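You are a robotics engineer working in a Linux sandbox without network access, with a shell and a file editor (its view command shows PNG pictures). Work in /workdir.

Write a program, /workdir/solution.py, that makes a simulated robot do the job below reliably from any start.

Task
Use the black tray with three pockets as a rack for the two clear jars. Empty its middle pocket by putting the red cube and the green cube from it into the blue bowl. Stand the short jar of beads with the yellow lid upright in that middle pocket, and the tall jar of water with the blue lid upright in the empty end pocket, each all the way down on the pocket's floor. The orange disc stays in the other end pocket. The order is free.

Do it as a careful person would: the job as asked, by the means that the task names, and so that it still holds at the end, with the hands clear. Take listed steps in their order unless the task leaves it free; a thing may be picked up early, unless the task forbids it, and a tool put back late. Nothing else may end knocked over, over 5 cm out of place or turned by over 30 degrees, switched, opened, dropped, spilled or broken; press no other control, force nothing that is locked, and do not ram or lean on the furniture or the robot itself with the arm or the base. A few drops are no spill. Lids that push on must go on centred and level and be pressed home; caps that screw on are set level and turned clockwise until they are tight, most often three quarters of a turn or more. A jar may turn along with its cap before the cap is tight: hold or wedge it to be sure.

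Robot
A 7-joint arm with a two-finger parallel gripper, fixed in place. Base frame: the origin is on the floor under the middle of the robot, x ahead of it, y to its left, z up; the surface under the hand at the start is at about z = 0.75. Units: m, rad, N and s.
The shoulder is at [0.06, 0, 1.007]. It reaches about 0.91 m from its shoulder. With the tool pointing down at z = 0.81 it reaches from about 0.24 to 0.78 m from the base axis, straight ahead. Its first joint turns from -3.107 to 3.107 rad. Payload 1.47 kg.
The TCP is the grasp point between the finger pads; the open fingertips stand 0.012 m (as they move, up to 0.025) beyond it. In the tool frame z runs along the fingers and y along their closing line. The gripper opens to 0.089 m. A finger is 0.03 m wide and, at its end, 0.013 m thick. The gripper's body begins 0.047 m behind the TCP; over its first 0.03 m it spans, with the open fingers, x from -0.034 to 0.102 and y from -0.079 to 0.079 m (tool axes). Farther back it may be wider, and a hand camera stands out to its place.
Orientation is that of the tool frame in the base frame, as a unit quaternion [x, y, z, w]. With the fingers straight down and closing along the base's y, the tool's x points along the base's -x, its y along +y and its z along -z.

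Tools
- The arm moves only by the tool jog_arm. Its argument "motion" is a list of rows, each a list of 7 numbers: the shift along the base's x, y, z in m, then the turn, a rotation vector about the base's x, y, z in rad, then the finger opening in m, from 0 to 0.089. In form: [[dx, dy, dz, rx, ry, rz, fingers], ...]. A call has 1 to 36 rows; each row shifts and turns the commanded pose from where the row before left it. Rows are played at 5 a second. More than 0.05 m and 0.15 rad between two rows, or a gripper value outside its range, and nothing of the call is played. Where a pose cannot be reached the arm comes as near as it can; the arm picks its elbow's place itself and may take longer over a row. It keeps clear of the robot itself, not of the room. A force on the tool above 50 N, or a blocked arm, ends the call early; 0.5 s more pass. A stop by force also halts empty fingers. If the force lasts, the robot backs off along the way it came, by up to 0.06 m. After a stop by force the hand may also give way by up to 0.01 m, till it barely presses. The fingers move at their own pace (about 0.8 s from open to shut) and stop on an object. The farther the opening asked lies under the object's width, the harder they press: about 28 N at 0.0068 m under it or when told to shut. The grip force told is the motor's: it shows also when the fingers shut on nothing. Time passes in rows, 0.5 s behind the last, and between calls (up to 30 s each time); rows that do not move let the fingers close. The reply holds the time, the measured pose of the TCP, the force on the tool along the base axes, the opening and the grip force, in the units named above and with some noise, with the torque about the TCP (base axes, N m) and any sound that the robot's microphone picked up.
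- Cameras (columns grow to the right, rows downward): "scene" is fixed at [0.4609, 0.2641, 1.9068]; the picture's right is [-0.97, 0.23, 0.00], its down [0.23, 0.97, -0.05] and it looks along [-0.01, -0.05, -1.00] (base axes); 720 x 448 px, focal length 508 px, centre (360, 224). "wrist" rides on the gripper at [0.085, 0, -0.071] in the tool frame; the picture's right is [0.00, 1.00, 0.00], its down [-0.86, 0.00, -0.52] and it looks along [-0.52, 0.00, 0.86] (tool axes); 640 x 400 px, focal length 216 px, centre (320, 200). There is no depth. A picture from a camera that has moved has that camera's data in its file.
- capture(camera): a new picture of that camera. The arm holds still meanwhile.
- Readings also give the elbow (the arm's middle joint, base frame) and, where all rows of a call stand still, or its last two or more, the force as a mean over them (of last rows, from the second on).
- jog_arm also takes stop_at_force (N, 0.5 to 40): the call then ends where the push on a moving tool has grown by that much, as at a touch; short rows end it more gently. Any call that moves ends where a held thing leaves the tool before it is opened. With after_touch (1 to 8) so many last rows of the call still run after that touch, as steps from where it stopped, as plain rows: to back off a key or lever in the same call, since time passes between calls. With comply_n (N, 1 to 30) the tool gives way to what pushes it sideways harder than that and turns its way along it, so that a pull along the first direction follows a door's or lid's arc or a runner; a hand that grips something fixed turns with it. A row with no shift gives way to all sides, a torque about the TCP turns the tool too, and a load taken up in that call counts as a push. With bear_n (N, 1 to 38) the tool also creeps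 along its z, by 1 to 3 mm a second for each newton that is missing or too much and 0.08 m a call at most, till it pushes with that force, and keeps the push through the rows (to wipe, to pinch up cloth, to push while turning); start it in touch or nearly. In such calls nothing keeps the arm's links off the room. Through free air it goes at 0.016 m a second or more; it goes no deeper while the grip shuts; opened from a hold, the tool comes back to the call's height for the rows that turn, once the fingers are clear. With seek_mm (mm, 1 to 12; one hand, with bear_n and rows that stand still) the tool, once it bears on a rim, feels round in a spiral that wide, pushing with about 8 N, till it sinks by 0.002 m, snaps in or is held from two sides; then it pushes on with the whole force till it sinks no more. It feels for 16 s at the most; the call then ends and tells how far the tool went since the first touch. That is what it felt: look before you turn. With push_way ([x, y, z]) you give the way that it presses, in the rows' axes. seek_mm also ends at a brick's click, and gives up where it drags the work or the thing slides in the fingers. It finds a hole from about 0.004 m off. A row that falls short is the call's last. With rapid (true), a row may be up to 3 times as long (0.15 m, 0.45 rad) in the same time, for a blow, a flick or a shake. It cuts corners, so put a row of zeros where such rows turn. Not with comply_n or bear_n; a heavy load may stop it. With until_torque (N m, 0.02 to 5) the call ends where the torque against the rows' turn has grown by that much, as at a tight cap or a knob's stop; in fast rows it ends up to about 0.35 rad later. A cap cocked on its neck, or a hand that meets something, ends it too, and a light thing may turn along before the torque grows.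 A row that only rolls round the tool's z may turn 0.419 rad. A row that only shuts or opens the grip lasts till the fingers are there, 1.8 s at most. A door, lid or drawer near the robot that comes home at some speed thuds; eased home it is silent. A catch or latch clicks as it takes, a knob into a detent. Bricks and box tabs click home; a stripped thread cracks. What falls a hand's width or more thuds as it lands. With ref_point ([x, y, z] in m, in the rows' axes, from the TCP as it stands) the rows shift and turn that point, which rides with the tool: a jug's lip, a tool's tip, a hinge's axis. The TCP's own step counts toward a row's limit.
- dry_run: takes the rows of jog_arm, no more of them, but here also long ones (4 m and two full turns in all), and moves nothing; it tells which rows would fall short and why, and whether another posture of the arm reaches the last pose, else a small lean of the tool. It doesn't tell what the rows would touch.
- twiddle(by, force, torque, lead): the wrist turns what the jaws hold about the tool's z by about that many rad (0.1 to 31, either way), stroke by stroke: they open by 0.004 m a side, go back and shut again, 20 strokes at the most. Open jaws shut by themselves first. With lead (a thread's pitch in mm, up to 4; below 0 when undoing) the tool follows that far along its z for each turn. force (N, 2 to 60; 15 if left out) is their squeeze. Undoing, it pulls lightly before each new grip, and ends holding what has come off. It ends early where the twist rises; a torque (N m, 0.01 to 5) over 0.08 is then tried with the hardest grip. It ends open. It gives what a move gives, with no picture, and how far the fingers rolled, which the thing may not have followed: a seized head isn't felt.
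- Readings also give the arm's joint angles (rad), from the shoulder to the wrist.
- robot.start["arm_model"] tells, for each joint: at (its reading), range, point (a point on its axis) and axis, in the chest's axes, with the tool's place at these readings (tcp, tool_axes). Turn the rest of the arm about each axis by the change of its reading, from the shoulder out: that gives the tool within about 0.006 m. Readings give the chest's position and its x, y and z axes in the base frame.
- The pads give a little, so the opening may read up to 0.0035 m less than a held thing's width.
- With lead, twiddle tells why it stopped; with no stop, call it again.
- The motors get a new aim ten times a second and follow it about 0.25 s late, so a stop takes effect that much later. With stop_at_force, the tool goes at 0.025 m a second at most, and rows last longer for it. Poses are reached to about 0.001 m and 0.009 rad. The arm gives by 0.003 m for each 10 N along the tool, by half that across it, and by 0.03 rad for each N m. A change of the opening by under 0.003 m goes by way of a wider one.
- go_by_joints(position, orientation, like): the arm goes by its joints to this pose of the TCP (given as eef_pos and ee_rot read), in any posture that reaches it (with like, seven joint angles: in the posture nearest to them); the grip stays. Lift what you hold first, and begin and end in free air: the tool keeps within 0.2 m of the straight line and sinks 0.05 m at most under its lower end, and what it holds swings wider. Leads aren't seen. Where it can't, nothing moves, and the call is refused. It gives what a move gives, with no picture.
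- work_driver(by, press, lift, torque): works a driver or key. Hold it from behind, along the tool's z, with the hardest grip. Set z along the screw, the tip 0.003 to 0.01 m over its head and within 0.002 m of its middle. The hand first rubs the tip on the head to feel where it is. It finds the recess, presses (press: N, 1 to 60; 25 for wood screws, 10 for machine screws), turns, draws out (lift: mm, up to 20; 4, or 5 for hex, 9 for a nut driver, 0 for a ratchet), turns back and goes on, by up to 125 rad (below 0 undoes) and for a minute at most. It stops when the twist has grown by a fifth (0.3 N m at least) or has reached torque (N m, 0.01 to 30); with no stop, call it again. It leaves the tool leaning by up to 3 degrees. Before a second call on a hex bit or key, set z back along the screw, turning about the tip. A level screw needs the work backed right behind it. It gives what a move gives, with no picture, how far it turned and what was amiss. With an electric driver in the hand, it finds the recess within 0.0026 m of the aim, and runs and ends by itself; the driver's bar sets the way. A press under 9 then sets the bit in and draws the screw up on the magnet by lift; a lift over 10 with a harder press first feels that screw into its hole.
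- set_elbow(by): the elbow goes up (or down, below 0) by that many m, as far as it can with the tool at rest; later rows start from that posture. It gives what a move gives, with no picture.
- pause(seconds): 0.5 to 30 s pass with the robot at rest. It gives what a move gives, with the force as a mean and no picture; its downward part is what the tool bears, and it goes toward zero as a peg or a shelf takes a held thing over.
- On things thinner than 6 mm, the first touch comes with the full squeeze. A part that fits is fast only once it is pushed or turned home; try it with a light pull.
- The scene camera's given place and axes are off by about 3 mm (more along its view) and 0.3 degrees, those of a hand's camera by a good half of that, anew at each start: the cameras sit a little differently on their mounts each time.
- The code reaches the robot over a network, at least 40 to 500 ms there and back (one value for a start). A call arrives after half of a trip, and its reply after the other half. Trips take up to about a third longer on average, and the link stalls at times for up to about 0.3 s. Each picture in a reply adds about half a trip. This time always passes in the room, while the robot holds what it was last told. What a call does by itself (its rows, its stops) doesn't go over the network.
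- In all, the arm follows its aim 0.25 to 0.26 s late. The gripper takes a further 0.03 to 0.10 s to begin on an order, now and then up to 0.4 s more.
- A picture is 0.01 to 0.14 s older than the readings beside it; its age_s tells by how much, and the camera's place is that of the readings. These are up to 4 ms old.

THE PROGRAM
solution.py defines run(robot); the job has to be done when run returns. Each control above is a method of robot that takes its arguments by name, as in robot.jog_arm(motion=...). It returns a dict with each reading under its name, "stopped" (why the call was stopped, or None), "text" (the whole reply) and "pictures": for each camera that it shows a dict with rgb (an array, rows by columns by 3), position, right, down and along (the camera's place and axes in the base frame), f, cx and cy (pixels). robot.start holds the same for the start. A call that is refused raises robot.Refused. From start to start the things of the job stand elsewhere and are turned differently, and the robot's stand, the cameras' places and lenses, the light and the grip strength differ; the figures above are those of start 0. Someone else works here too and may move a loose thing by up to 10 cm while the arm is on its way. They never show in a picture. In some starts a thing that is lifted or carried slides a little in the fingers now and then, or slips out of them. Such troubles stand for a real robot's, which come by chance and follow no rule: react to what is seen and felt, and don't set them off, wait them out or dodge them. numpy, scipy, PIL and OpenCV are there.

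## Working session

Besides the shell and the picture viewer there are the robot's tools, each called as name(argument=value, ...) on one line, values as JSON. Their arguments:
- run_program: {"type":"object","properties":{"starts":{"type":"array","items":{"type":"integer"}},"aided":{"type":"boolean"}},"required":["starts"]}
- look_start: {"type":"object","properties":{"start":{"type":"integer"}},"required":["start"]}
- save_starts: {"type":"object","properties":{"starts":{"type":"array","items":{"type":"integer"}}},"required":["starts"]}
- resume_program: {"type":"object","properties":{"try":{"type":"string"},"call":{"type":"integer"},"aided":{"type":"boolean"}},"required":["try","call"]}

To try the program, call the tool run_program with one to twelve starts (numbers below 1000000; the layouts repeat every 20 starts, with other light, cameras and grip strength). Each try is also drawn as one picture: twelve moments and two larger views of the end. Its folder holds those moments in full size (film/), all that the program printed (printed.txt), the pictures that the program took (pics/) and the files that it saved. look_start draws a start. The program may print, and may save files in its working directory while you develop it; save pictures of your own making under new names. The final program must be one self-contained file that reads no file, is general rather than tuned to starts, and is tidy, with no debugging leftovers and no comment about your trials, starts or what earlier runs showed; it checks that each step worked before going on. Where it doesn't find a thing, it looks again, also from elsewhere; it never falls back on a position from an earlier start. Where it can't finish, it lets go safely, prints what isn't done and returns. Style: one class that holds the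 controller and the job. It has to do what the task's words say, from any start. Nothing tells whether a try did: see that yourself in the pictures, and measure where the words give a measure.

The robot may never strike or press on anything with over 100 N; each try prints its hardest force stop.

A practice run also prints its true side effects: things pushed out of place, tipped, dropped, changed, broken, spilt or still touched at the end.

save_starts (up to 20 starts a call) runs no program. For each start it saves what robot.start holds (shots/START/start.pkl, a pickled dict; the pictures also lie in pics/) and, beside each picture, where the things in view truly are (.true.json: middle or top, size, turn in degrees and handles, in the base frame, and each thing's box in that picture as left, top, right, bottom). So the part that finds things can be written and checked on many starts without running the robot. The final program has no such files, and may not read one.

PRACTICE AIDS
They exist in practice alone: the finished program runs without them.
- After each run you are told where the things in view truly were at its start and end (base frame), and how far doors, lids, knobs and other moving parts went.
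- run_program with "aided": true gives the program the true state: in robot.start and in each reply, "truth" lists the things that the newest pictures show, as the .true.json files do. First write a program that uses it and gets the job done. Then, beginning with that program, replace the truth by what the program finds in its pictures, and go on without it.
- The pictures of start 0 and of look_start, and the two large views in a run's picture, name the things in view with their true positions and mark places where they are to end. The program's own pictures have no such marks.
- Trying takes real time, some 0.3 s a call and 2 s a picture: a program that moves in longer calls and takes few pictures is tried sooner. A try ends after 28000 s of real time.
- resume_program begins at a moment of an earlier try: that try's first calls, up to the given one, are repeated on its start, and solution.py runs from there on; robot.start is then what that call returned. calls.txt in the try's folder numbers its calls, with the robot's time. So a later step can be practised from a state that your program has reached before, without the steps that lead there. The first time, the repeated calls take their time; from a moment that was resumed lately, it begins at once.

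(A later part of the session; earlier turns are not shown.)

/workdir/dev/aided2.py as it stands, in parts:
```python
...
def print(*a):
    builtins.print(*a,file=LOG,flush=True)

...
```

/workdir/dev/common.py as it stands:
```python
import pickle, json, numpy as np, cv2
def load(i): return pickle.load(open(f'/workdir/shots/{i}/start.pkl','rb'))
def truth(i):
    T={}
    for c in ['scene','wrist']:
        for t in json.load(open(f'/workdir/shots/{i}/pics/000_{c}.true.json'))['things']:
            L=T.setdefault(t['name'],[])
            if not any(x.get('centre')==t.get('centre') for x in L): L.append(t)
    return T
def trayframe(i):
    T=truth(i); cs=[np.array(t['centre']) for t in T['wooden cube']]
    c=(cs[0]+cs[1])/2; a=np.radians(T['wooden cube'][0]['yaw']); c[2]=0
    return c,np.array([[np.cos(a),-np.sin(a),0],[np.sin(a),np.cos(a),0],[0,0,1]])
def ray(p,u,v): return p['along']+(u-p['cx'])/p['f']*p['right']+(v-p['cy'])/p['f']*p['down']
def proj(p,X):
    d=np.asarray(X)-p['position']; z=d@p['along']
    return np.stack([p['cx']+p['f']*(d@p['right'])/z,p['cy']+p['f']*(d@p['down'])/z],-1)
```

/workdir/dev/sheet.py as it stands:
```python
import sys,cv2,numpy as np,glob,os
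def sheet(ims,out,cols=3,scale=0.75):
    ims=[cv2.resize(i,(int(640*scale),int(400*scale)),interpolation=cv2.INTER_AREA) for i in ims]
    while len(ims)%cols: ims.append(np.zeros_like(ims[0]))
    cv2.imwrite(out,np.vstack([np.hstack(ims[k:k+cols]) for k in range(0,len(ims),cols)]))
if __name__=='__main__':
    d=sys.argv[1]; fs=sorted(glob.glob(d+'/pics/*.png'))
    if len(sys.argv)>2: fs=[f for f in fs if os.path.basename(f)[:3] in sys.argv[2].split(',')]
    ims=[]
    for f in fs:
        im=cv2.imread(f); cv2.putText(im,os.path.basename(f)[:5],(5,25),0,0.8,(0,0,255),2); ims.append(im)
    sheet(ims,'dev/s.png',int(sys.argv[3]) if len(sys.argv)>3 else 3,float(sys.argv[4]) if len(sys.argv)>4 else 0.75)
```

run_program(starts=[3,5,6,8,9,10,12,17], aided=true)

```text
start 3: the program ran to its end; ended at 120 s after 103 calls; force stops 0; side effects: none; picture: runs/005_start3/film.png
truly, at the start (base frame, m): wooden cube middle [0.56, 0.207, 0.766], turned -45.0 degrees; sample bowl middle [0.71, 0.501, 0.773], turned 54.0 degrees; wooden cube middle [0.529, 0.176, 0.766], turned -45.0 degrees; bead jar middle [0.29, 0.408, 0.796], turned -117.0 degrees; sorting tray middle compartment top [0.544, 0.191, 0.753], turned -45.0 degrees; water jar middle [0.73, 0.104, 0.824], turned 109.0 degrees; sorting tray right compartment top [0.596, 0.139, 0.753], turned -45.0 degrees; bead jar lid middle [0.29, 0.408, 0.839], turned -117.0 degrees; cleaning cloth middle [0.437, 0.566, 0.763]
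truly, at the end (base frame, m): wooden cube middle [0.699, 0.497, 0.769], turned -53.0 degrees; sample bowl middle [0.71, 0.501, 0.773], turned 54.0 degrees; wooden cube middle [0.722, 0.512, 0.769], turned -47.0 degrees; bead jar middle [0.543, 0.191, 0.8], turned -133.0 degrees; sorting tray middle compartment top [0.544, 0.191, 0.753], turned -45.0 degrees; water jar middle [0.596, 0.14, 0.828], turned 146.0 degrees; water jar lid middle [0.596, 0.14, 0.898], turned 146.0 degrees; bead jar lid middle [0.543, 0.191, 0.843], turned -133.0 degrees; black sorting tray middle [0.544, 0.191, 0.766], turned -45.0 degrees; disc piece middle [0.493, 0.244, 0.756], turned -45.0 degrees; trainer mains plug middle [0.782, 0.279, 0.795], turned -45.0 degrees; sponge middle [0.672, 0.361, 0.766]
truly, parts that move: spray bottle trigger turns from 0 (shut) to 20 (open) degrees: -0 at the start, -0 to -0 on the way, -0 at the end; middle right parts cabinet drawer slides from 0 (shut) to 125 (open) mm: 0 at the start, 0 to 0 on the way, 0 at the end; bottom right parts cabinet drawer slides from 0 (shut) to 125 (open) mm: 0 at the start, 0 to 0 on the way, 0 at the end; top right parts cabinet drawer slides from 0 (shut) to 125 (open) mm: 0 at the start, 0 to 0 on the way, 0 at the end

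start 5: the program ran to its end; ended at 132 s after 103 calls; force stops 0; side effects: none; picture: runs/005_start5/film.png
truly, at the start (base frame, m): wooden cube middle [0.489, 0.277, 0.766], turned -45.0 degrees; sample bowl middle [0.522, 0.605, 0.773], turned -151.0 degrees; wooden cube middle [0.458, 0.246, 0.766], turned -45.0 degrees; bead jar middle [0.24, 0.366, 0.796], turned 175.0 degrees; sorting tray middle compartment top [0.474, 0.262, 0.753], turned -45.0 degrees; water jar middle [0.676, -0.083, 0.824], turned -97.0 degrees; sorting tray right compartment top [0.525, 0.209, 0.753], turned -45.0 degrees; bead jar lid middle [0.24, 0.366, 0.839], turned 175.0 degrees; disc piece middle [0.422, 0.314, 0.756], turned -45.0 degrees; black sorting tray middle [0.474, 0.262, 0.766], turned -45.0 degrees; sponge middle [0.601, 0.432, 0.766]
truly, at the end (base frame, m): wooden cube middle [0.531, 0.615, 0.769], turned -38.0 degrees; sample bowl middle [0.522, 0.605, 0.773], turned -151.0 degrees; wooden cube middle [0.516, 0.595, 0.769], turned -37.0 degrees; bead jar middle [0.475, 0.263, 0.8], turned 153.0 degrees; water jar middle [0.526, 0.209, 0.828], turned -44.0 degrees; water jar lid middle [0.526, 0.209, 0.898], turned -44.0 degrees; bead jar lid middle [0.475, 0.263, 0.843], turned 153.0 degrees; black sorting tray middle [0.474, 0.262, 0.766], turned -45.0 degrees; disc piece middle [0.422, 0.314, 0.756], turned -45.0 degrees; trainer mains plug middle [0.711, 0.35, 0.795], turned -45.0 degrees; sponge middle [0.601, 0.432, 0.766]

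start 6: the program ran to its end; ended at 167 s after 103 calls; force stops 0; side effects: none; picture: runs/005_start6/film.png
truly, at the start (base frame, m): wooden cube middle [0.525, 0.171, 0.766], turned -45.0 degrees; sample bowl middle [0.713, 0.45, 0.773], turned 37.0 degrees; wooden cube middle [0.493, 0.14, 0.766], turned -45.0 degrees; bead jar middle [0.352, 0.161, 0.796], turned -95.0 degrees; sorting tray middle compartment top [0.509, 0.156, 0.753], turned -45.0 degrees; water jar middle [0.749, -0.21, 0.824], turned -17.0 degrees; sorting tray right compartment top [0.561, 0.103, 0.753], turned -45.0 degrees; water jar lid middle [0.749, -0.21, 0.894], turned -17.0 degrees; bead jar lid middle [0.352, 0.161, 0.839], turned -95.0 degrees; black sorting tray middle [0.509, 0.156, 0.766], turned -45.0 degrees; disc piece middle [0.457, 0.208, 0.756], turned -45.0 degrees
truly, at the end (base frame, m): wooden cube middle [0.726, 0.459, 0.769], turned -54.0 degrees; sample bowl middle [0.713, 0.45, 0.773], turned 37.0 degrees; wooden cube middle [0.703, 0.444, 0.769], turned -44.0 degrees; bead jar middle [0.508, 0.156, 0.8], turned -81.0 degrees; water jar middle [0.561, 0.102, 0.828], turned 45.0 degrees; water jar lid middle [0.561, 0.102, 0.898], turned 45.0 degrees; bead jar lid middle [0.508, 0.156, 0.843], turned -81.0 degrees; black sorting tray middle [0.509, 0.156, 0.766], turned -45.0 degrees; disc piece middle [0.457, 0.208, 0.756], turned -45.0 degrees; trainer mains plug middle [0.747, 0.244, 0.795], turned -45.0 degrees; sponge middle [0.636, 0.326, 0.766]
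truly, parts that move: left latch lever turns from 0 (shut) to 110 (open) degrees: -0 at the start, -0 to -0 on the way, -0 at the end; carrying handle turns from 0 (shut) to 90 (open) degrees: -0 at the start, -0 to -0 on the way, -0 at the end

start 8: the program ran to its end; ended at 141 s after 103 calls; force stops 0; side effects: none; picture: runs/005_start8/film.png
truly, at the start (base frame, m): wooden cube middle [0.595, 0.242, 0.766], turned -45.0 degrees; sample bowl middle [0.543, 0.544, 0.775], turned -3.0 degrees; wooden cube middle [0.564, 0.211, 0.766], turned -45.0 degrees; bead jar middle [0.324, 0.365, 0.796], turned -22.0 degrees; sorting tray middle compartment top [0.58, 0.226, 0.753], turned -45.0 degrees; water jar middle [0.873, 0.095, 0.824], turned 32.0 degrees; sorting tray right compartment top [0.632, 0.174, 0.753], turned -45.0 degrees; bead jar lid middle [0.324, 0.365, 0.839], turned -22.0 degrees; disc piece middle [0.528, 0.279, 0.756], turned -45.0 degrees; black sorting tray middle [0.58, 0.226, 0.766], turned -45.0 degrees; cleaning cloth middle [0.473, 0.602, 0.763]; sponge middle [0.707, 0.396, 0.766]
truly, at the end (base frame, m): wooden cube middle [0.558, 0.556, 0.773], turned -40.0 degrees; sample bowl middle [0.543, 0.545, 0.775], turned -2.0 degrees; wooden cube middle [0.538, 0.537, 0.777], turned -42.0 degrees; bead jar middle [0.58, 0.227, 0.8], turned -30.0 degrees; water jar middle [0.632, 0.174, 0.828], turned 71.0 degrees; water jar lid middle [0.632, 0.174, 0.898], turned 71.0 degrees; bead jar lid middle [0.58, 0.227, 0.843], turned -30.0 degrees; black sorting tray middle [0.58, 0.226, 0.766], turned -45.0 degrees; disc piece middle [0.528, 0.279, 0.756], turned -45.0 degrees; trainer mains plug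 middle [0.817, 0.314, 0.795], turned -45.0 degrees; sponge middle [0.707, 0.396, 0.766]
truly, parts that move: left latch lever turns from 0 (shut) to 110 (open) degrees: -0 at the start, -0 to -0 on the way, -0 at the end; left latch loop turns from 0 (shut) to 170 (open) degrees: 0 at the start, 0 to 0 on the way, 0 at the end; ribbon cable turns from -70 (shut) to 70 (open) degrees: 0 at the start, 0 to 0 on the way, 0 at the end

start 9: the program ran to its end; ended at 118 s after 103 calls; force stops 0; side effects: none; picture: runs/005_start9/film.png
truly, at the start (base frame, m): wooden cube middle [0.525, 0.171, 0.766], turned -45.0 degrees; sample bowl middle [0.452, 0.41, 0.773], turned 68.0 degrees; wooden cube middle [0.493, 0.14, 0.766], turned -45.0 degrees; bead jar middle [0.539, 0.27, 0.796], turned 21.0 degrees; sorting tray middle compartment top [0.509, 0.156, 0.753], turned -45.0 degrees; water jar middle [0.746, 0.082, 0.824], turned 102.0 degrees; sorting tray right compartment top [0.561, 0.103, 0.753], turned -45.0 degrees
truly, at the end (base frame, m): wooden cube middle [0.462, 0.418, 0.769], turned -44.0 degrees; sample bowl middle [0.452, 0.41, 0.773], turned 68.0 degrees; wooden cube middle [0.444, 0.401, 0.769], turned -44.0 degrees; bead jar middle [0.509, 0.157, 0.8], turned 36.0 degrees; water jar middle [0.56, 0.103, 0.828], turned 141.0 degrees; water jar lid middle [0.56, 0.103, 0.898], turned 141.0 degrees; bead jar lid middle [0.509, 0.157, 0.843], turned 36.0 degrees; black sorting tray middle [0.509, 0.156, 0.766], turned -45.0 degrees; disc piece middle [0.457, 0.208, 0.756], turned -45.0 degrees; sponge middle [0.636, 0.326, 0.766]
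truly, parts that move: left latch lever turns from 0 (shut) to 110 (open) degrees: -0 at the start, -0 to -0 on the way, -0 at the end; left latch loop turns from 0 (shut) to 170 (open) degrees: 0 at the start, 0 to 0 on the way, 0 at the end; ribbon cable turns from -70 (shut) to 70 (open) degrees: 0 at the start, 0 to 0 on the way, 0 at the end; ribbon cable turns from -70 (shut) to 70 (open) degrees: 0 at the start, 0 to 0 on the way, 0 at the end; ribbon cable turns from -70 (shut) to 70 (open) degrees: 0 at the start, 0 to 0 on the way, 0 at the end

start 10: the program ran to its end; ended at 149 s after 103 calls; force stops 0; side effects: none; picture: runs/005_start10/film.png
truly, at the start (base frame, m): wooden cube middle [0.489, 0.277, 0.766], turned -45.0 degrees; sample bowl middle [0.352, 0.64, 0.774], turned -127.0 degrees; wooden cube middle [0.458, 0.246, 0.766], turned -45.0 degrees; bead jar middle [0.132, 0.561, 0.796], turned 138.0 degrees; sorting tray middle compartment top [0.474, 0.262, 0.753], turned -45.0 degrees; water jar middle [0.607, 0.013, 0.824], turned 120.0 degrees; sorting tray right compartment top [0.525, 0.209, 0.753], turned -45.0 degrees; black sorting tray middle [0.474, 0.262, 0.766], turned -45.0 degrees; disc piece middle [0.422, 0.314, 0.756], turned -45.0 degrees; water jar lid middle [0.607, 0.013, 0.894], turned 120.0 degrees; sponge middle [0.601, 0.432, 0.766]; trainer mains plug middle [0.711, 0.35, 0.795], turned -45.0 degrees
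truly, at the end (base frame, m): wooden cube middle [0.357, 0.642, 0.78], turned -17.0 degrees; sample bowl middle [0.356, 0.639, 0.773], turned -128.0 degrees; wooden cube middle [0.344, 0.614, 0.779], turned -18.0 degrees; bead jar middle [0.476, 0.265, 0.8], turned 100.0 degrees; water jar middle [0.526, 0.209, 0.828], turned 161.0 degrees; water jar lid middle [0.526, 0.209, 0.898], turned 161.0 degrees; bead jar lid middle [0.476, 0.265, 0.843], turned 100.0 degrees; black sorting tray middle [0.474, 0.262, 0.766], turned -45.0 degrees; disc piece middle [0.422, 0.314, 0.756], turned -45.0 degrees; trainer mains plug middle [0.711, 0.35, 0.795], turned -45.0 degrees; sponge middle [0.601, 0.432, 0.766]

start 12: the program ran to its end; ended at 148 s after 103 calls; force stops 0; side effects: none; picture: runs/005_start12/film.png
truly, at the start (base frame, m): wooden cube middle [0.392, 0.15, 0.766], turned -90.0 degrees; sample bowl middle [0.77, 0.239, 0.773], turned -81.0 degrees; wooden cube middle [0.348, 0.15, 0.766], turned -90.0 degrees; bead jar middle [0.257, 0.468, 0.796], turned -118.0 degrees; sorting tray middle compartment top [0.37, 0.15, 0.753], turned -90.0 degrees; water jar middle [0.429, -0.023, 0.824], turned 154.0 degrees; sorting tray right compartment top [0.37, 0.076, 0.753], turned -90.0 degrees; bead jar lid middle [0.257, 0.468, 0.839], turned -118.0 degrees; disc piece middle [0.371, 0.224, 0.756], turned -90.0 degrees; black sorting tray middle [0.37, 0.15, 0.766], turned -90.0 degrees
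truly, at the end (base frame, m): wooden cube middle [0.785, 0.244, 0.769], turned -70.0 degrees; sample bowl middle [0.77, 0.239, 0.773], turned -81.0 degrees; wooden cube middle [0.761, 0.236, 0.769], turned -73.0 degrees; bead jar middle [0.371, 0.15, 0.8], turned 175.0 degrees; water jar middle [0.37, 0.075, 0.828], turned 159.0 degrees; water jar lid middle [0.37, 0.075, 0.898], turned 159.0 degrees; bead jar lid middle [0.371, 0.15, 0.843], turned 175.0 degrees; black sorting tray middle [0.37, 0.15, 0.766], turned -90.0 degrees; disc piece middle [0.371, 0.224, 0.756], turned -90.0 degrees; trainer mains plug middle [0.6, 0.044, 0.795], turned -90.0 degrees; sponge middle [0.58, 0.18, 0.766]
truly, parts that move: top right parts cabinet drawer slides from 0 (shut) to 125 (open) mm: 0 at the start, 0 to 0 on the way, 0 at the end; middle right parts cabinet drawer slides from 0 (shut) to 125 (open) mm: 0 at the start, 0 to 0 on the way, 0 at the end; plant leaves turns from -30 (shut) to 30 (open) degrees: -1 at the start, -1 to -1 on the way, -1 at the end; bottom right parts cabinet drawer slides from 0 (shut) to 125 (open) mm: 0 at the start, 0 to 0 on the way, 0 at the end; middle middle parts cabinet drawer slides from 0 (shut) to 125 (open) mm: 0 at the start, 0 to 0 on the way, 0 at the end; bottom middle parts cabinet drawer slides from 0 (shut) to 125 (open) mm: 0 at the start, 0 to 0 on the way, 0 at the end; left latch lever turns from 0 (shut) to 110 (open) degrees: -0 at the start, -0 to -0 on the way, -0 at the end

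start 17: the program ran to its end; ended at 146 s after 103 calls; force stops 0; side effects: none; picture: runs/005_start17/film.png
truly, at the start (base frame, m): wooden cube middle [0.525, 0.242, 0.766], turned -45.0 degrees; sample bowl middle [0.409, 0.586, 0.776], turned 59.0 degrees; wooden cube middle [0.493, 0.211, 0.766], turned -45.0 degrees; bead jar middle [0.148, 0.438, 0.796], turned -157.0 degrees; sorting tray middle compartment top [0.509, 0.226, 0.753], turned -45.0 degrees; water jar middle [0.778, -0.107, 0.824], turned 23.0 degrees; sorting tray right compartment top [0.561, 0.174, 0.753], turned -45.0 degrees; disc piece middle [0.457, 0.279, 0.756], turned -45.0 degrees; black sorting tray middle [0.509, 0.226, 0.766], turned -45.0 degrees; bead jar lid middle [0.148, 0.438, 0.839], turned -157.0 degrees; sponge middle [0.636, 0.396, 0.766]
truly, at the end (base frame, m): wooden cube middle [0.406, 0.571, 0.782], turned -32.0 degrees; sample bowl middle [0.411, 0.593, 0.776], turned 55.0 degrees; wooden cube middle [0.42, 0.595, 0.781], turned -26.0 degrees; bead jar middle [0.511, 0.224, 0.8], turned 169.0 degrees; water jar middle [0.561, 0.176, 0.828], turned 77.0 degrees; water jar lid middle [0.561, 0.176, 0.898], turned 77.0 degrees; bead jar lid middle [0.511, 0.224, 0.843], turned 169.0 degrees; black sorting tray middle [0.509, 0.226, 0.766], turned -45.0 degrees; disc piece middle [0.457, 0.279, 0.756], turned -45.0 degrees; sponge middle [0.636, 0.396, 0.766]
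truly, parts that move: spray bottle trigger turns from 0 (shut) to 20 (open) degrees: -0 at the start, -0 to -0 on the way, -0 at the end; left latch lever turns from 0 (shut) to 110 (open) degrees: -0 at the start, -0 to -0 on the way, -0 at the end; left latch loop turns from 0 (shut) to 170 (open) degrees: 0 at the start, 0 to 0 on the way, 0 at the end; carrying handle turns from 0 (shut) to 90 (open) degrees: -0 at the start, -0 to -0 on the way, -0 at the end
```

```bash
cd /workdir; for d in runs/005*; do echo $d $(ls $d | tr '\n' ' '); grep -E "MOVED|EXC" $d/log.txt | cut -c1-200; grep held $d/log.txt | awk '{printf "%s;", $0}' | sed 's/  held//g; s/ tilt /t/g; s/  */ /g'; echo;  grep "^go" $d/log.txt | grep -v " None " | grep -v "changed by as much" | cut -c1-300; grep "^go" $d/log.txt | grep -v '\[\]$' | grep -v "mean force" | cut -c1-300; done; grep elbow runs/005_start{3,8}/log.txt
```

```text
runs/005_start10 calls.txt film film.png log.pkl log.txt pics printed.txt solution.py
  MOVED sample bowl [ 0.004 -0.001 -0.001] yaw -1.0 t 45.9 tcp-obj [-0.02  -0.043  0.146]
 [-0.7 -0.2 17.7]t0; [-0.1 0. 18.5]t0; [-0.5 -0. 18.2]t0; [-1.2 -0.4 18.6]t0; [-1.3 0.1 17.8]t0; [ 1.2 -0.4 43.8]t0; [ 1.2 -0.4 43.6]t1; [ 1.7 0.1 45.3]t0; [ 0.8 -0. 45.1]t0; [ 1.4 0.1 44.9]t0;
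runs/005_start12 calls.txt film film.png log.pkl log.txt pics printed.txt solution.py
 [-0.7 0.1 17.7]t0; [-0.2 -0.4 18. ]t0; [-0.2 -0.1 18.4]t0; [-0.7 0.3 18.3]t0; [-0.4 0.3 17.6]t0; [ 0.3 0.4 44.3]t0; [ 1.1 -0.1 44.7]t0; [ 0.7 0.3 43.8]t1; [-0.4 0.2 45.2]t1; [-0.1 -0.1 44.6]t1;
runs/005_start17 calls.txt film film.png log.pkl log.txt pics printed.txt solution.py
  MOVED sample bowl [0.004 0.006 0.   ] yaw -3.0 t 74.5 tcp-obj [-0.037 -0.063  0.144]
 [ 0.2 0.1 18.1]t0; [-0.9 0.3 17.9]t0; [-0. -0.5 17.9]t0; [-1.1 -0.2 17.4]t0; [-0.4 0.2 17.2]t0; [-4.9 0. 46.3]t0; [-4.7 -0. 46.1]t0; [-4.8 0. 46.5]t0; [-4.4 -0.3 46.1]t0; [-4.7 0.7 46.2]t0;
go  [ 0.778 -0.107  0.983] err [-2.3  0.5 -8.9] rot 0.0062 None [-0.05, 1.09, -0.48, 0.41, 0.44, 1.55, -0.09] 128.3 [0.7, 0.1, -3.5] 0.0617 27.7 [('out of reach, approached as far as the arm can', 'row 3 (row 3: the arm is stretched; short by 0.009 m and 0.0 rad)')]
runs/005_start3 calls.txt film film.png log.pkl log.txt pics printed.txt solution.py
 [ 1. -0.2 18.4]t0; [ 2. 0.3 19.3]t0; [ 1.4 -0.1 18.5]t0; [ 1.5 0.4 18.9]t0; [ 0.8 -0.2 18.6]t0; [-0. 0.4 44.1]t0; [ 0.2 0. 44.7]t0; [-0. 0.3 44.1]t0; [-0.9 -0.2 44.9]t0; [ 0.1 -0.1 44.4]t0;
runs/005_start5 calls.txt film film.png log.pkl log.txt pics printed.txt solution.py
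 [ 0.3 -0.1 19.2]t0; [ 0.4 0.3 19.6]t0; [ 1. 0.5 20.1]t0; [ 0.7 -0.5 20.6]t0; [ 0.9 0. 19.7]t0; [-1.4 0.5 44.5]t0; [-1.5 0.3 44.6]t0; [-1.5 0.5 44.5]t0; [-1.3 0.7 45. ]t0; [-1. -0.3 44.6]t0;
runs/005_start6 calls.txt film film.png log.pkl log.txt pics printed.txt solution.py
 [ 4. -0.1 20.6]t0; [ 4.6 -0.3 20.3]t0; [ 4. -0.6 20.3]t0; [ 4.1 -0.3 20.1]t0; [ 3.8 -0.2 19.7]t0; [-7.8 -0.4 44.2]t0; [-7.5 -0.2 44.2]t0; [-7.9 -0. 44. ]t0; [-8.6 -0.3 44.6]t0; [-8. -0.5 44.8]t0;
runs/005_start8 calls.txt film film.png log.pkl log.txt pics printed.txt solution.py
 [ 2.7 -0.3 15.9]t0; [ 2.8 -0.2 16.3]t0; [ 2.5 -1.1 16.3]t0; [ 2.5 -0.4 17.7]t0; [ 2.7 -0.4 16.8]t0; [-23.6 0.3 38.4]t0; [-23.3 0.1 38.1]t0; [-23. 0.6 38.3]t0; [-23.8 -0.3 38.8]t0; [-23.5 0.4 38.6]t0;
runs/005_start9 calls.txt film film.png log.pkl log.txt pics printed.txt solution.py
 [ 0.7 -0.2 19.7]t0; [ 0.7 -0.1 19.5]t0; [ 0.5 0.4 19. ]t0; [ 0.1 -0.2 19.7]t0; [ 0.6 -0.1 18.7]t0; [14.5 0.1 43. ]t0; [15.4 0.5 43.2]t0; [15. 0.7 42.8]t0; [14.7 -0.3 43.6]t0; [14.6 0.1 43.1]t0;
go  [0.746 0.082 1.008] err [-14.5   3.7  -2.9] rot 0.0392 None [0.14, 1.0, -0.05, 0.42, 0.04, 1.73, -0.04] 93.6 [0.7, 0.7, -0.1] 0.0886 0.1 [('out of reach, approached as far as the arm can', 'row 8 (row 8: the arm is stretched; short by 0.004 m and 0.0 rad)')]
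runs/005_start3/log.txt:elbow [1.164, 0.229, -0.838, 1.955, 0.11, 0.853, 0.405] 16.9 [0.5769, 0.1873, 0.9487] None
runs/005_start3/log.txt:elbow [0.909, 0.756, -0.353, 1.33, 0.407, 0.541, -0.232] 40.0 [0.6689, 0.4688, 0.9309] None
runs/005_start3/log.txt:elbow [0.901, 0.651, -0.304, 1.496, 0.349, 0.468, -0.215] 64.6 [0.6472, 0.4536, 0.9293] None
runs/005_start3/log.txt:elbow [0.894, 0.187, -0.559, 1.836, 0.112, 1.148, -0.487] 94.1 [0.5421, 0.1906, 0.97] None
runs/005_start8/log.txt:elbow [0.929, 0.365, -0.592, 1.744, 0.133, 0.92, 0.426] 18.6 [0.6127, 0.222, 0.949] None
runs/005_start8/log.txt:elbow [1.068, 0.557, -0.288, 1.524, 0.215, 0.789, -0.131] 45.5 [0.5128, 0.5057, 0.9236] None
runs/005_start8/log.txt:elbow [1.066, 0.459, -0.26, 1.682, 0.173, 0.719, -0.11] 74.3 [0.4921, 0.486, 0.9185] None
runs/005_start8/log.txt:elbow [0.81, 0.358, -0.475, 1.623, 0.171, 1.206, -0.49] 106.7 [0.5786, 0.2258, 0.9663] None
```

save_starts(starts=[20,21,22,23,24,25,26,27,28,29,30,31,32,33,34,35,36,37,38,39])

```text
shots/20: start.pkl, pics/000_scene.true.json, pics/000_wrist.true.json
shots/21: start.pkl, pics/000_scene.true.json, pics/000_wrist.true.json
shots/22: start.pkl, pics/000_scene.true.json, pics/000_wrist.true.json
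shots/23: start.pkl, pics/000_scene.true.json, pics/000_wrist.true.json
shots/24: start.pkl, pics/000_scene.true.json, pics/000_wrist.true.json
shots/25: start.pkl, pics/000_scene.true.json, pics/000_wrist.true.json
shots/26: start.pkl, pics/000_scene.true.json, pics/000_wrist.true.json
shots/27: start.pkl, pics/000_scene.true.json, pics/000_wrist.true.json
shots/28: start.pkl, pics/000_scene.true.json, pics/000_wrist.true.json
shots/29: start.pkl, pics/000_scene.true.json, pics/000_wrist.true.json
shots/30: start.pkl, pics/000_scene.true.json, pics/000_wrist.true.json
shots/31: start.pkl, pics/000_scene.true.json, pics/000_wrist.true.json
shots/32: start.pkl, pics/000_scene.true.json, pics/000_wrist.true.json
shots/33: start.pkl, pics/000_scene.true.json, pics/000_wrist.true.json
shots/34: start.pkl, pics/000_scene.true.json, pics/000_wrist.true.json
shots/35: start.pkl, pics/000_scene.true.json, pics/000_wrist.true.json
shots/36: start.pkl, pics/000_scene.true.json, pics/000_wrist.true.json
shots/37: start.pkl, pics/000_scene.true.json, pics/000_wrist.true.json
shots/38: start.pkl, pics/000_scene.true.json, pics/000_wrist.true.json
shots/39: start.pkl, pics/000_scene.true.json, pics/000_wrist.true.json
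```

save_starts(starts=[40,41,42,43,44,45,46,47,48,49,50,51,52,53,54,55,56,57,58,59])

```text
shots/40: start.pkl, pics/000_scene.true.json, pics/000_wrist.true.json
shots/41: start.pkl, pics/000_scene.true.json, pics/000_wrist.true.json
shots/42: start.pkl, pics/000_scene.true.json, pics/000_wrist.true.json
shots/43: start.pkl, pics/000_scene.true.json, pics/000_wrist.true.json
shots/44: start.pkl, pics/000_scene.true.json, pics/000_wrist.true.json
shots/45: start.pkl, pics/000_scene.true.json, pics/000_wrist.true.json
shots/46: start.pkl, pics/000_scene.true.json, pics/000_wrist.true.json
shots/47: start.pkl, pics/000_scene.true.json, pics/000_wrist.true.json
shots/48: start.pkl, pics/000_scene.true.json, pics/000_wrist.true.json
shots/49: start.pkl, pics/000_scene.true.json, pics/000_wrist.true.json
shots/50: start.pkl, pics/000_scene.true.json, pics/000_wrist.true.json
shots/51: start.pkl, pics/000_scene.true.json, pics/000_wrist.true.json
shots/52: start.pkl, pics/000_scene.true.json, pics/000_wrist.true.json
shots/53: start.pkl, pics/000_scene.true.json, pics/000_wrist.true.json
shots/54: start.pkl, pics/000_scene.true.json, pics/000_wrist.true.json
shots/55: start.pkl, pics/000_scene.true.json, pics/000_wrist.true.json
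shots/56: start.pkl, pics/000_scene.true.json, pics/000_wrist.true.json
shots/57: start.pkl, pics/000_scene.true.json, pics/000_wrist.true.json
shots/58: start.pkl, pics/000_scene.true.json, pics/000_wrist.true.json
shots/59: start.pkl, pics/000_scene.true.json, pics/000_wrist.true.json
```

```bash
cd /workdir
cat >> dev/common.py <<'E'
import glob
def layout_truth(i):
    T={}
    for k in range(i%20,200,20):
        try: t=truth(k)
        except FileNotFoundError: continue
        for n,L in t.items():
            if len(L)>len(T.get(n,[])): T[n]=L
    return T
E
cat > dev/col.py <<'E'
from common import *
import collections
S=collections.defaultdict(list)
def wb(rgb):
    im=rgb.astype(np.float32); px=im[::4,::4].reshape(-1,3); mx=px.max(1); mn=px.min(1)
    ok=(mx<245)&(mx-mn<0.25*mx)&(mx>np.median(mx))
    w=np.median(px[ok],0); return im/w,w
def samp(pic,T,tag,tr):
    im,w=wb(pic['rgb']); hsv=cv2.cvtColor(cv2.blur(im,(2,2)),cv2.COLOR_RGB2HSV)
    S['white'].append([*(w/w.mean()),w.mean(),tag])
    for t in tr:
        n=t['name']
        if n in('wooden cube','disc piece','bead jar lid','water jar lid','sponge','cleaning cloth','sorting tray right compartment','sample bowl'):
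            X=np.array(t.get('centre',t.get('top')))+[0,0,{'wooden cube':.0125,'sponge':.016}.get(n,0.005)]
            u,v=proj(pic,X).round().astype(int)
            if 0<=u<im.shape[1] and 0<=v<im.shape[0]:
                h=hsv[v,u].copy()
                if h[0]>300:h[0]-=360
                if n=='wooden cube': n='red' if h[0]<60 else 'green'
                S[n].append([*h,tag])
for i in range(60):
    s=load(i)
    for c in('scene','wrist'): samp(s['pictures'][c],None,f'{i}{c}',json.load(open(f'/workdir/shots/{i}/pics/000_{c}.true.json'))['things'])
for d in glob.glob('/workdir/runs/00[45]*'):
    for k,l in enumerate(pickle.load(open(d+'/log.pkl','rb'))):
        if l['tag'] in('cal','cube_hover','jar_hover','jar_after','bowl_after'): samp(l['pic'],None,d[-3:]+f'_{k}',l['truth'])
np.set_printoptions(precision=2,suppress=True,linewidth=150)
for n,L in S.items():
    A=np.array([x[:-1] for x in L]); print(n,len(L))
    for j in range(A.shape[1]): print('   ',np.percentile(A[:,j],[0,2,5,20,50,80,95,98,100]))
E
cd dev; python3 col.py; python3 -c "
from common import *
for i in (0,20,40,7,27,47): s=load(i);print(s['eef_pos'],s['pictures']['scene']['position'],truth(i)['sample bowl'][0]['centre'])"
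```

```text
white 241
    [0.92 0.94 0.95 0.97 0.99 1.01 1.05 1.05 1.08]
    [0.98 0.98 0.98 0.99 1.   1.   1.01 1.02 1.02]
    [0.93 0.96 0.96 0.98 1.01 1.03 1.06 1.06 1.07]
    [ 85.33 100.87 109.67 145.33 165.33 180.33 199.67 206.4  213.  ]
red 194
    [-33.82  -0.02   0.15   0.67   1.13   1.5    1.93   2.12   4.24]
    [0.02 0.63 0.67 0.71 0.74 0.77 0.79 0.79 0.83]
    [0.09 0.67 0.78 0.84 0.9  0.95 1.01 1.12 1.21]
sample bowl 157
    [ -5.15  -1.81   0.92 209.88 214.   215.79 217.25 218.95 296.38]
    [0.02 0.3  0.54 0.59 0.69 0.73 0.79 0.8  0.97]
    [0.2  0.22 0.28 0.35 0.45 0.59 0.77 0.87 1.01]
green 199
    [ 88.9  127.71 128.57 130.44 131.88 133.08 134.69 188.19 244.77]
    [0.02 0.13 0.46 0.56 0.61 0.64 0.66 0.68 0.69]
    [0.04 0.39 0.53 0.59 0.65 0.7  0.75 0.8  0.92]
sorting tray right compartment 229
    [-60.   -43.91 -35.9  196.97 223.15 249.56 271.66 276.84 293.93]
    [0.01 0.01 0.02 0.04 0.07 0.12 0.2  0.34 0.76]
    [0.02 0.05 0.07 0.1  0.13 0.18 0.37 0.65 0.84]
bead jar lid 134
    [-41.3   39.73  43.43  44.7   45.49  46.35  47.46  93.74 221.44]
    [0.   0.02 0.48 0.78 0.86 0.9  0.93 0.94 0.96]
    [0.02 0.24 0.67 0.84 0.94 1.03 1.1  1.13 1.29]
disc piece 201
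    [  3.23  22.12  24.9   26.6   27.48  28.39  43.95 209.22 240.86]
    [0.01 0.04 0.28 0.99 1.   1.   1.   1.   1.  ]
    [0.02 0.14 0.47 0.62 0.71 0.8  0.95 0.99 1.2 ]
sponge 109
    [119.83 125.28 126.45 128.68 130.72 133.24 135.52 135.98 255.15]
    [0.01 0.23 0.4  0.44 0.46 0.48 0.51 0.52 0.56]
    [0.09 0.28 0.29 0.32 0.36 0.39 0.42 0.44 0.9 ]
cleaning cloth 75
    [  0.72 124.04 207.78 208.39 209.72 210.94 212.83 216.47 231.86]
    [0.05 0.28 0.51 0.53 0.58 0.61 0.68 0.72 0.76]
    [0.   0.16 0.31 0.54 0.72 0.82 0.87 0.93 1.01]
water jar lid 92
    [-41.29 167.07 212.21 213.32 214.57 216.2  217.59 219.72 255.44]
    [0.03 0.04 0.14 0.63 0.72 0.76 0.77 0.78 0.82]
    [0.07 0.1  0.46 0.81 0.91 0.99 1.2  1.26 1.34]
[0.4136, 0.3048, 1.03] [0.4609 0.2641 1.9068] [0.502, 0.488, 0.773]
[0.4082, -0.009, 1.072] [ 0.4253 -0.0375  1.8722] [0.502, 0.488, 0.773]
[0.3908, 0.0271, 1.0459] [0.8193 0.3442 1.8482] [0.502, 0.488, 0.773]
[0.3874, 0.2533, 1.1204] [0.5228 0.4757 1.9436] [0.554, 0.552, 0.773]
[0.4157, -0.0994, 1.0856] [ 0.2648 -0.0184  1.9242] [0.554, 0.552, 0.773]
[0.3701, 0.1122, 1.1148] [ 1.4056 -0.5573  1.6651] [0.554, 0.552, 0.773]
```

```bash
cd /workdir/dev; python3 - <<'E'
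from common import *
from sheet import sheet
L=[]
for i in range(60):
    p=load(i)['pictures']['scene']; L.append((np.degrees(np.arccos(-p['along'][2])),i))
L.sort(reverse=True); print([(int(a),i) for a,i in L[:14]])
ims=[]
for a,i in L[:12]:
    im=load(i)['pictures']['scene']['rgb'][...,::-1].copy(); cv2.putText(im,str(i),(5,25),0,0.9,(0,255,255),2); ims.append(im)
sheet(ims,'s.png',3,0.7)
E
cd ..; cp dev/s.png dev/s2.png; python3 - <<'E'
import sys,pickle,cv2
sys.path.insert(0,'/workdir/dev')
from sheet import sheet
ims=[]
for r,ix in (('005_start10',(7,9,15)),('005_start17',(7,15,1)),('005_start8',(1,2,3)),('005_start5',(17,24,26))):
    L=pickle.load(open(f'/workdir/runs/{r}/log.pkl','rb'))
    for i in ix:
        im=L[i]['pic']['rgb'][...,::-1].copy(); cv2.putText(im,f"{r[9:]}:{i} {L[i]['tag']}",(5,25),0,0.9,(0,0,255),2); ims.append(im)
sheet(ims,'/workdir/dev/s.png',3,0.7)
E
```

```text
[(57, 47), (53, 16), (52, 26), (48, 44), (46, 36), (43, 41), (34, 1), (24, 40), (22, 5), (22, 12), (22, 37), (21, 9), (21, 33), (21, 27)]
```

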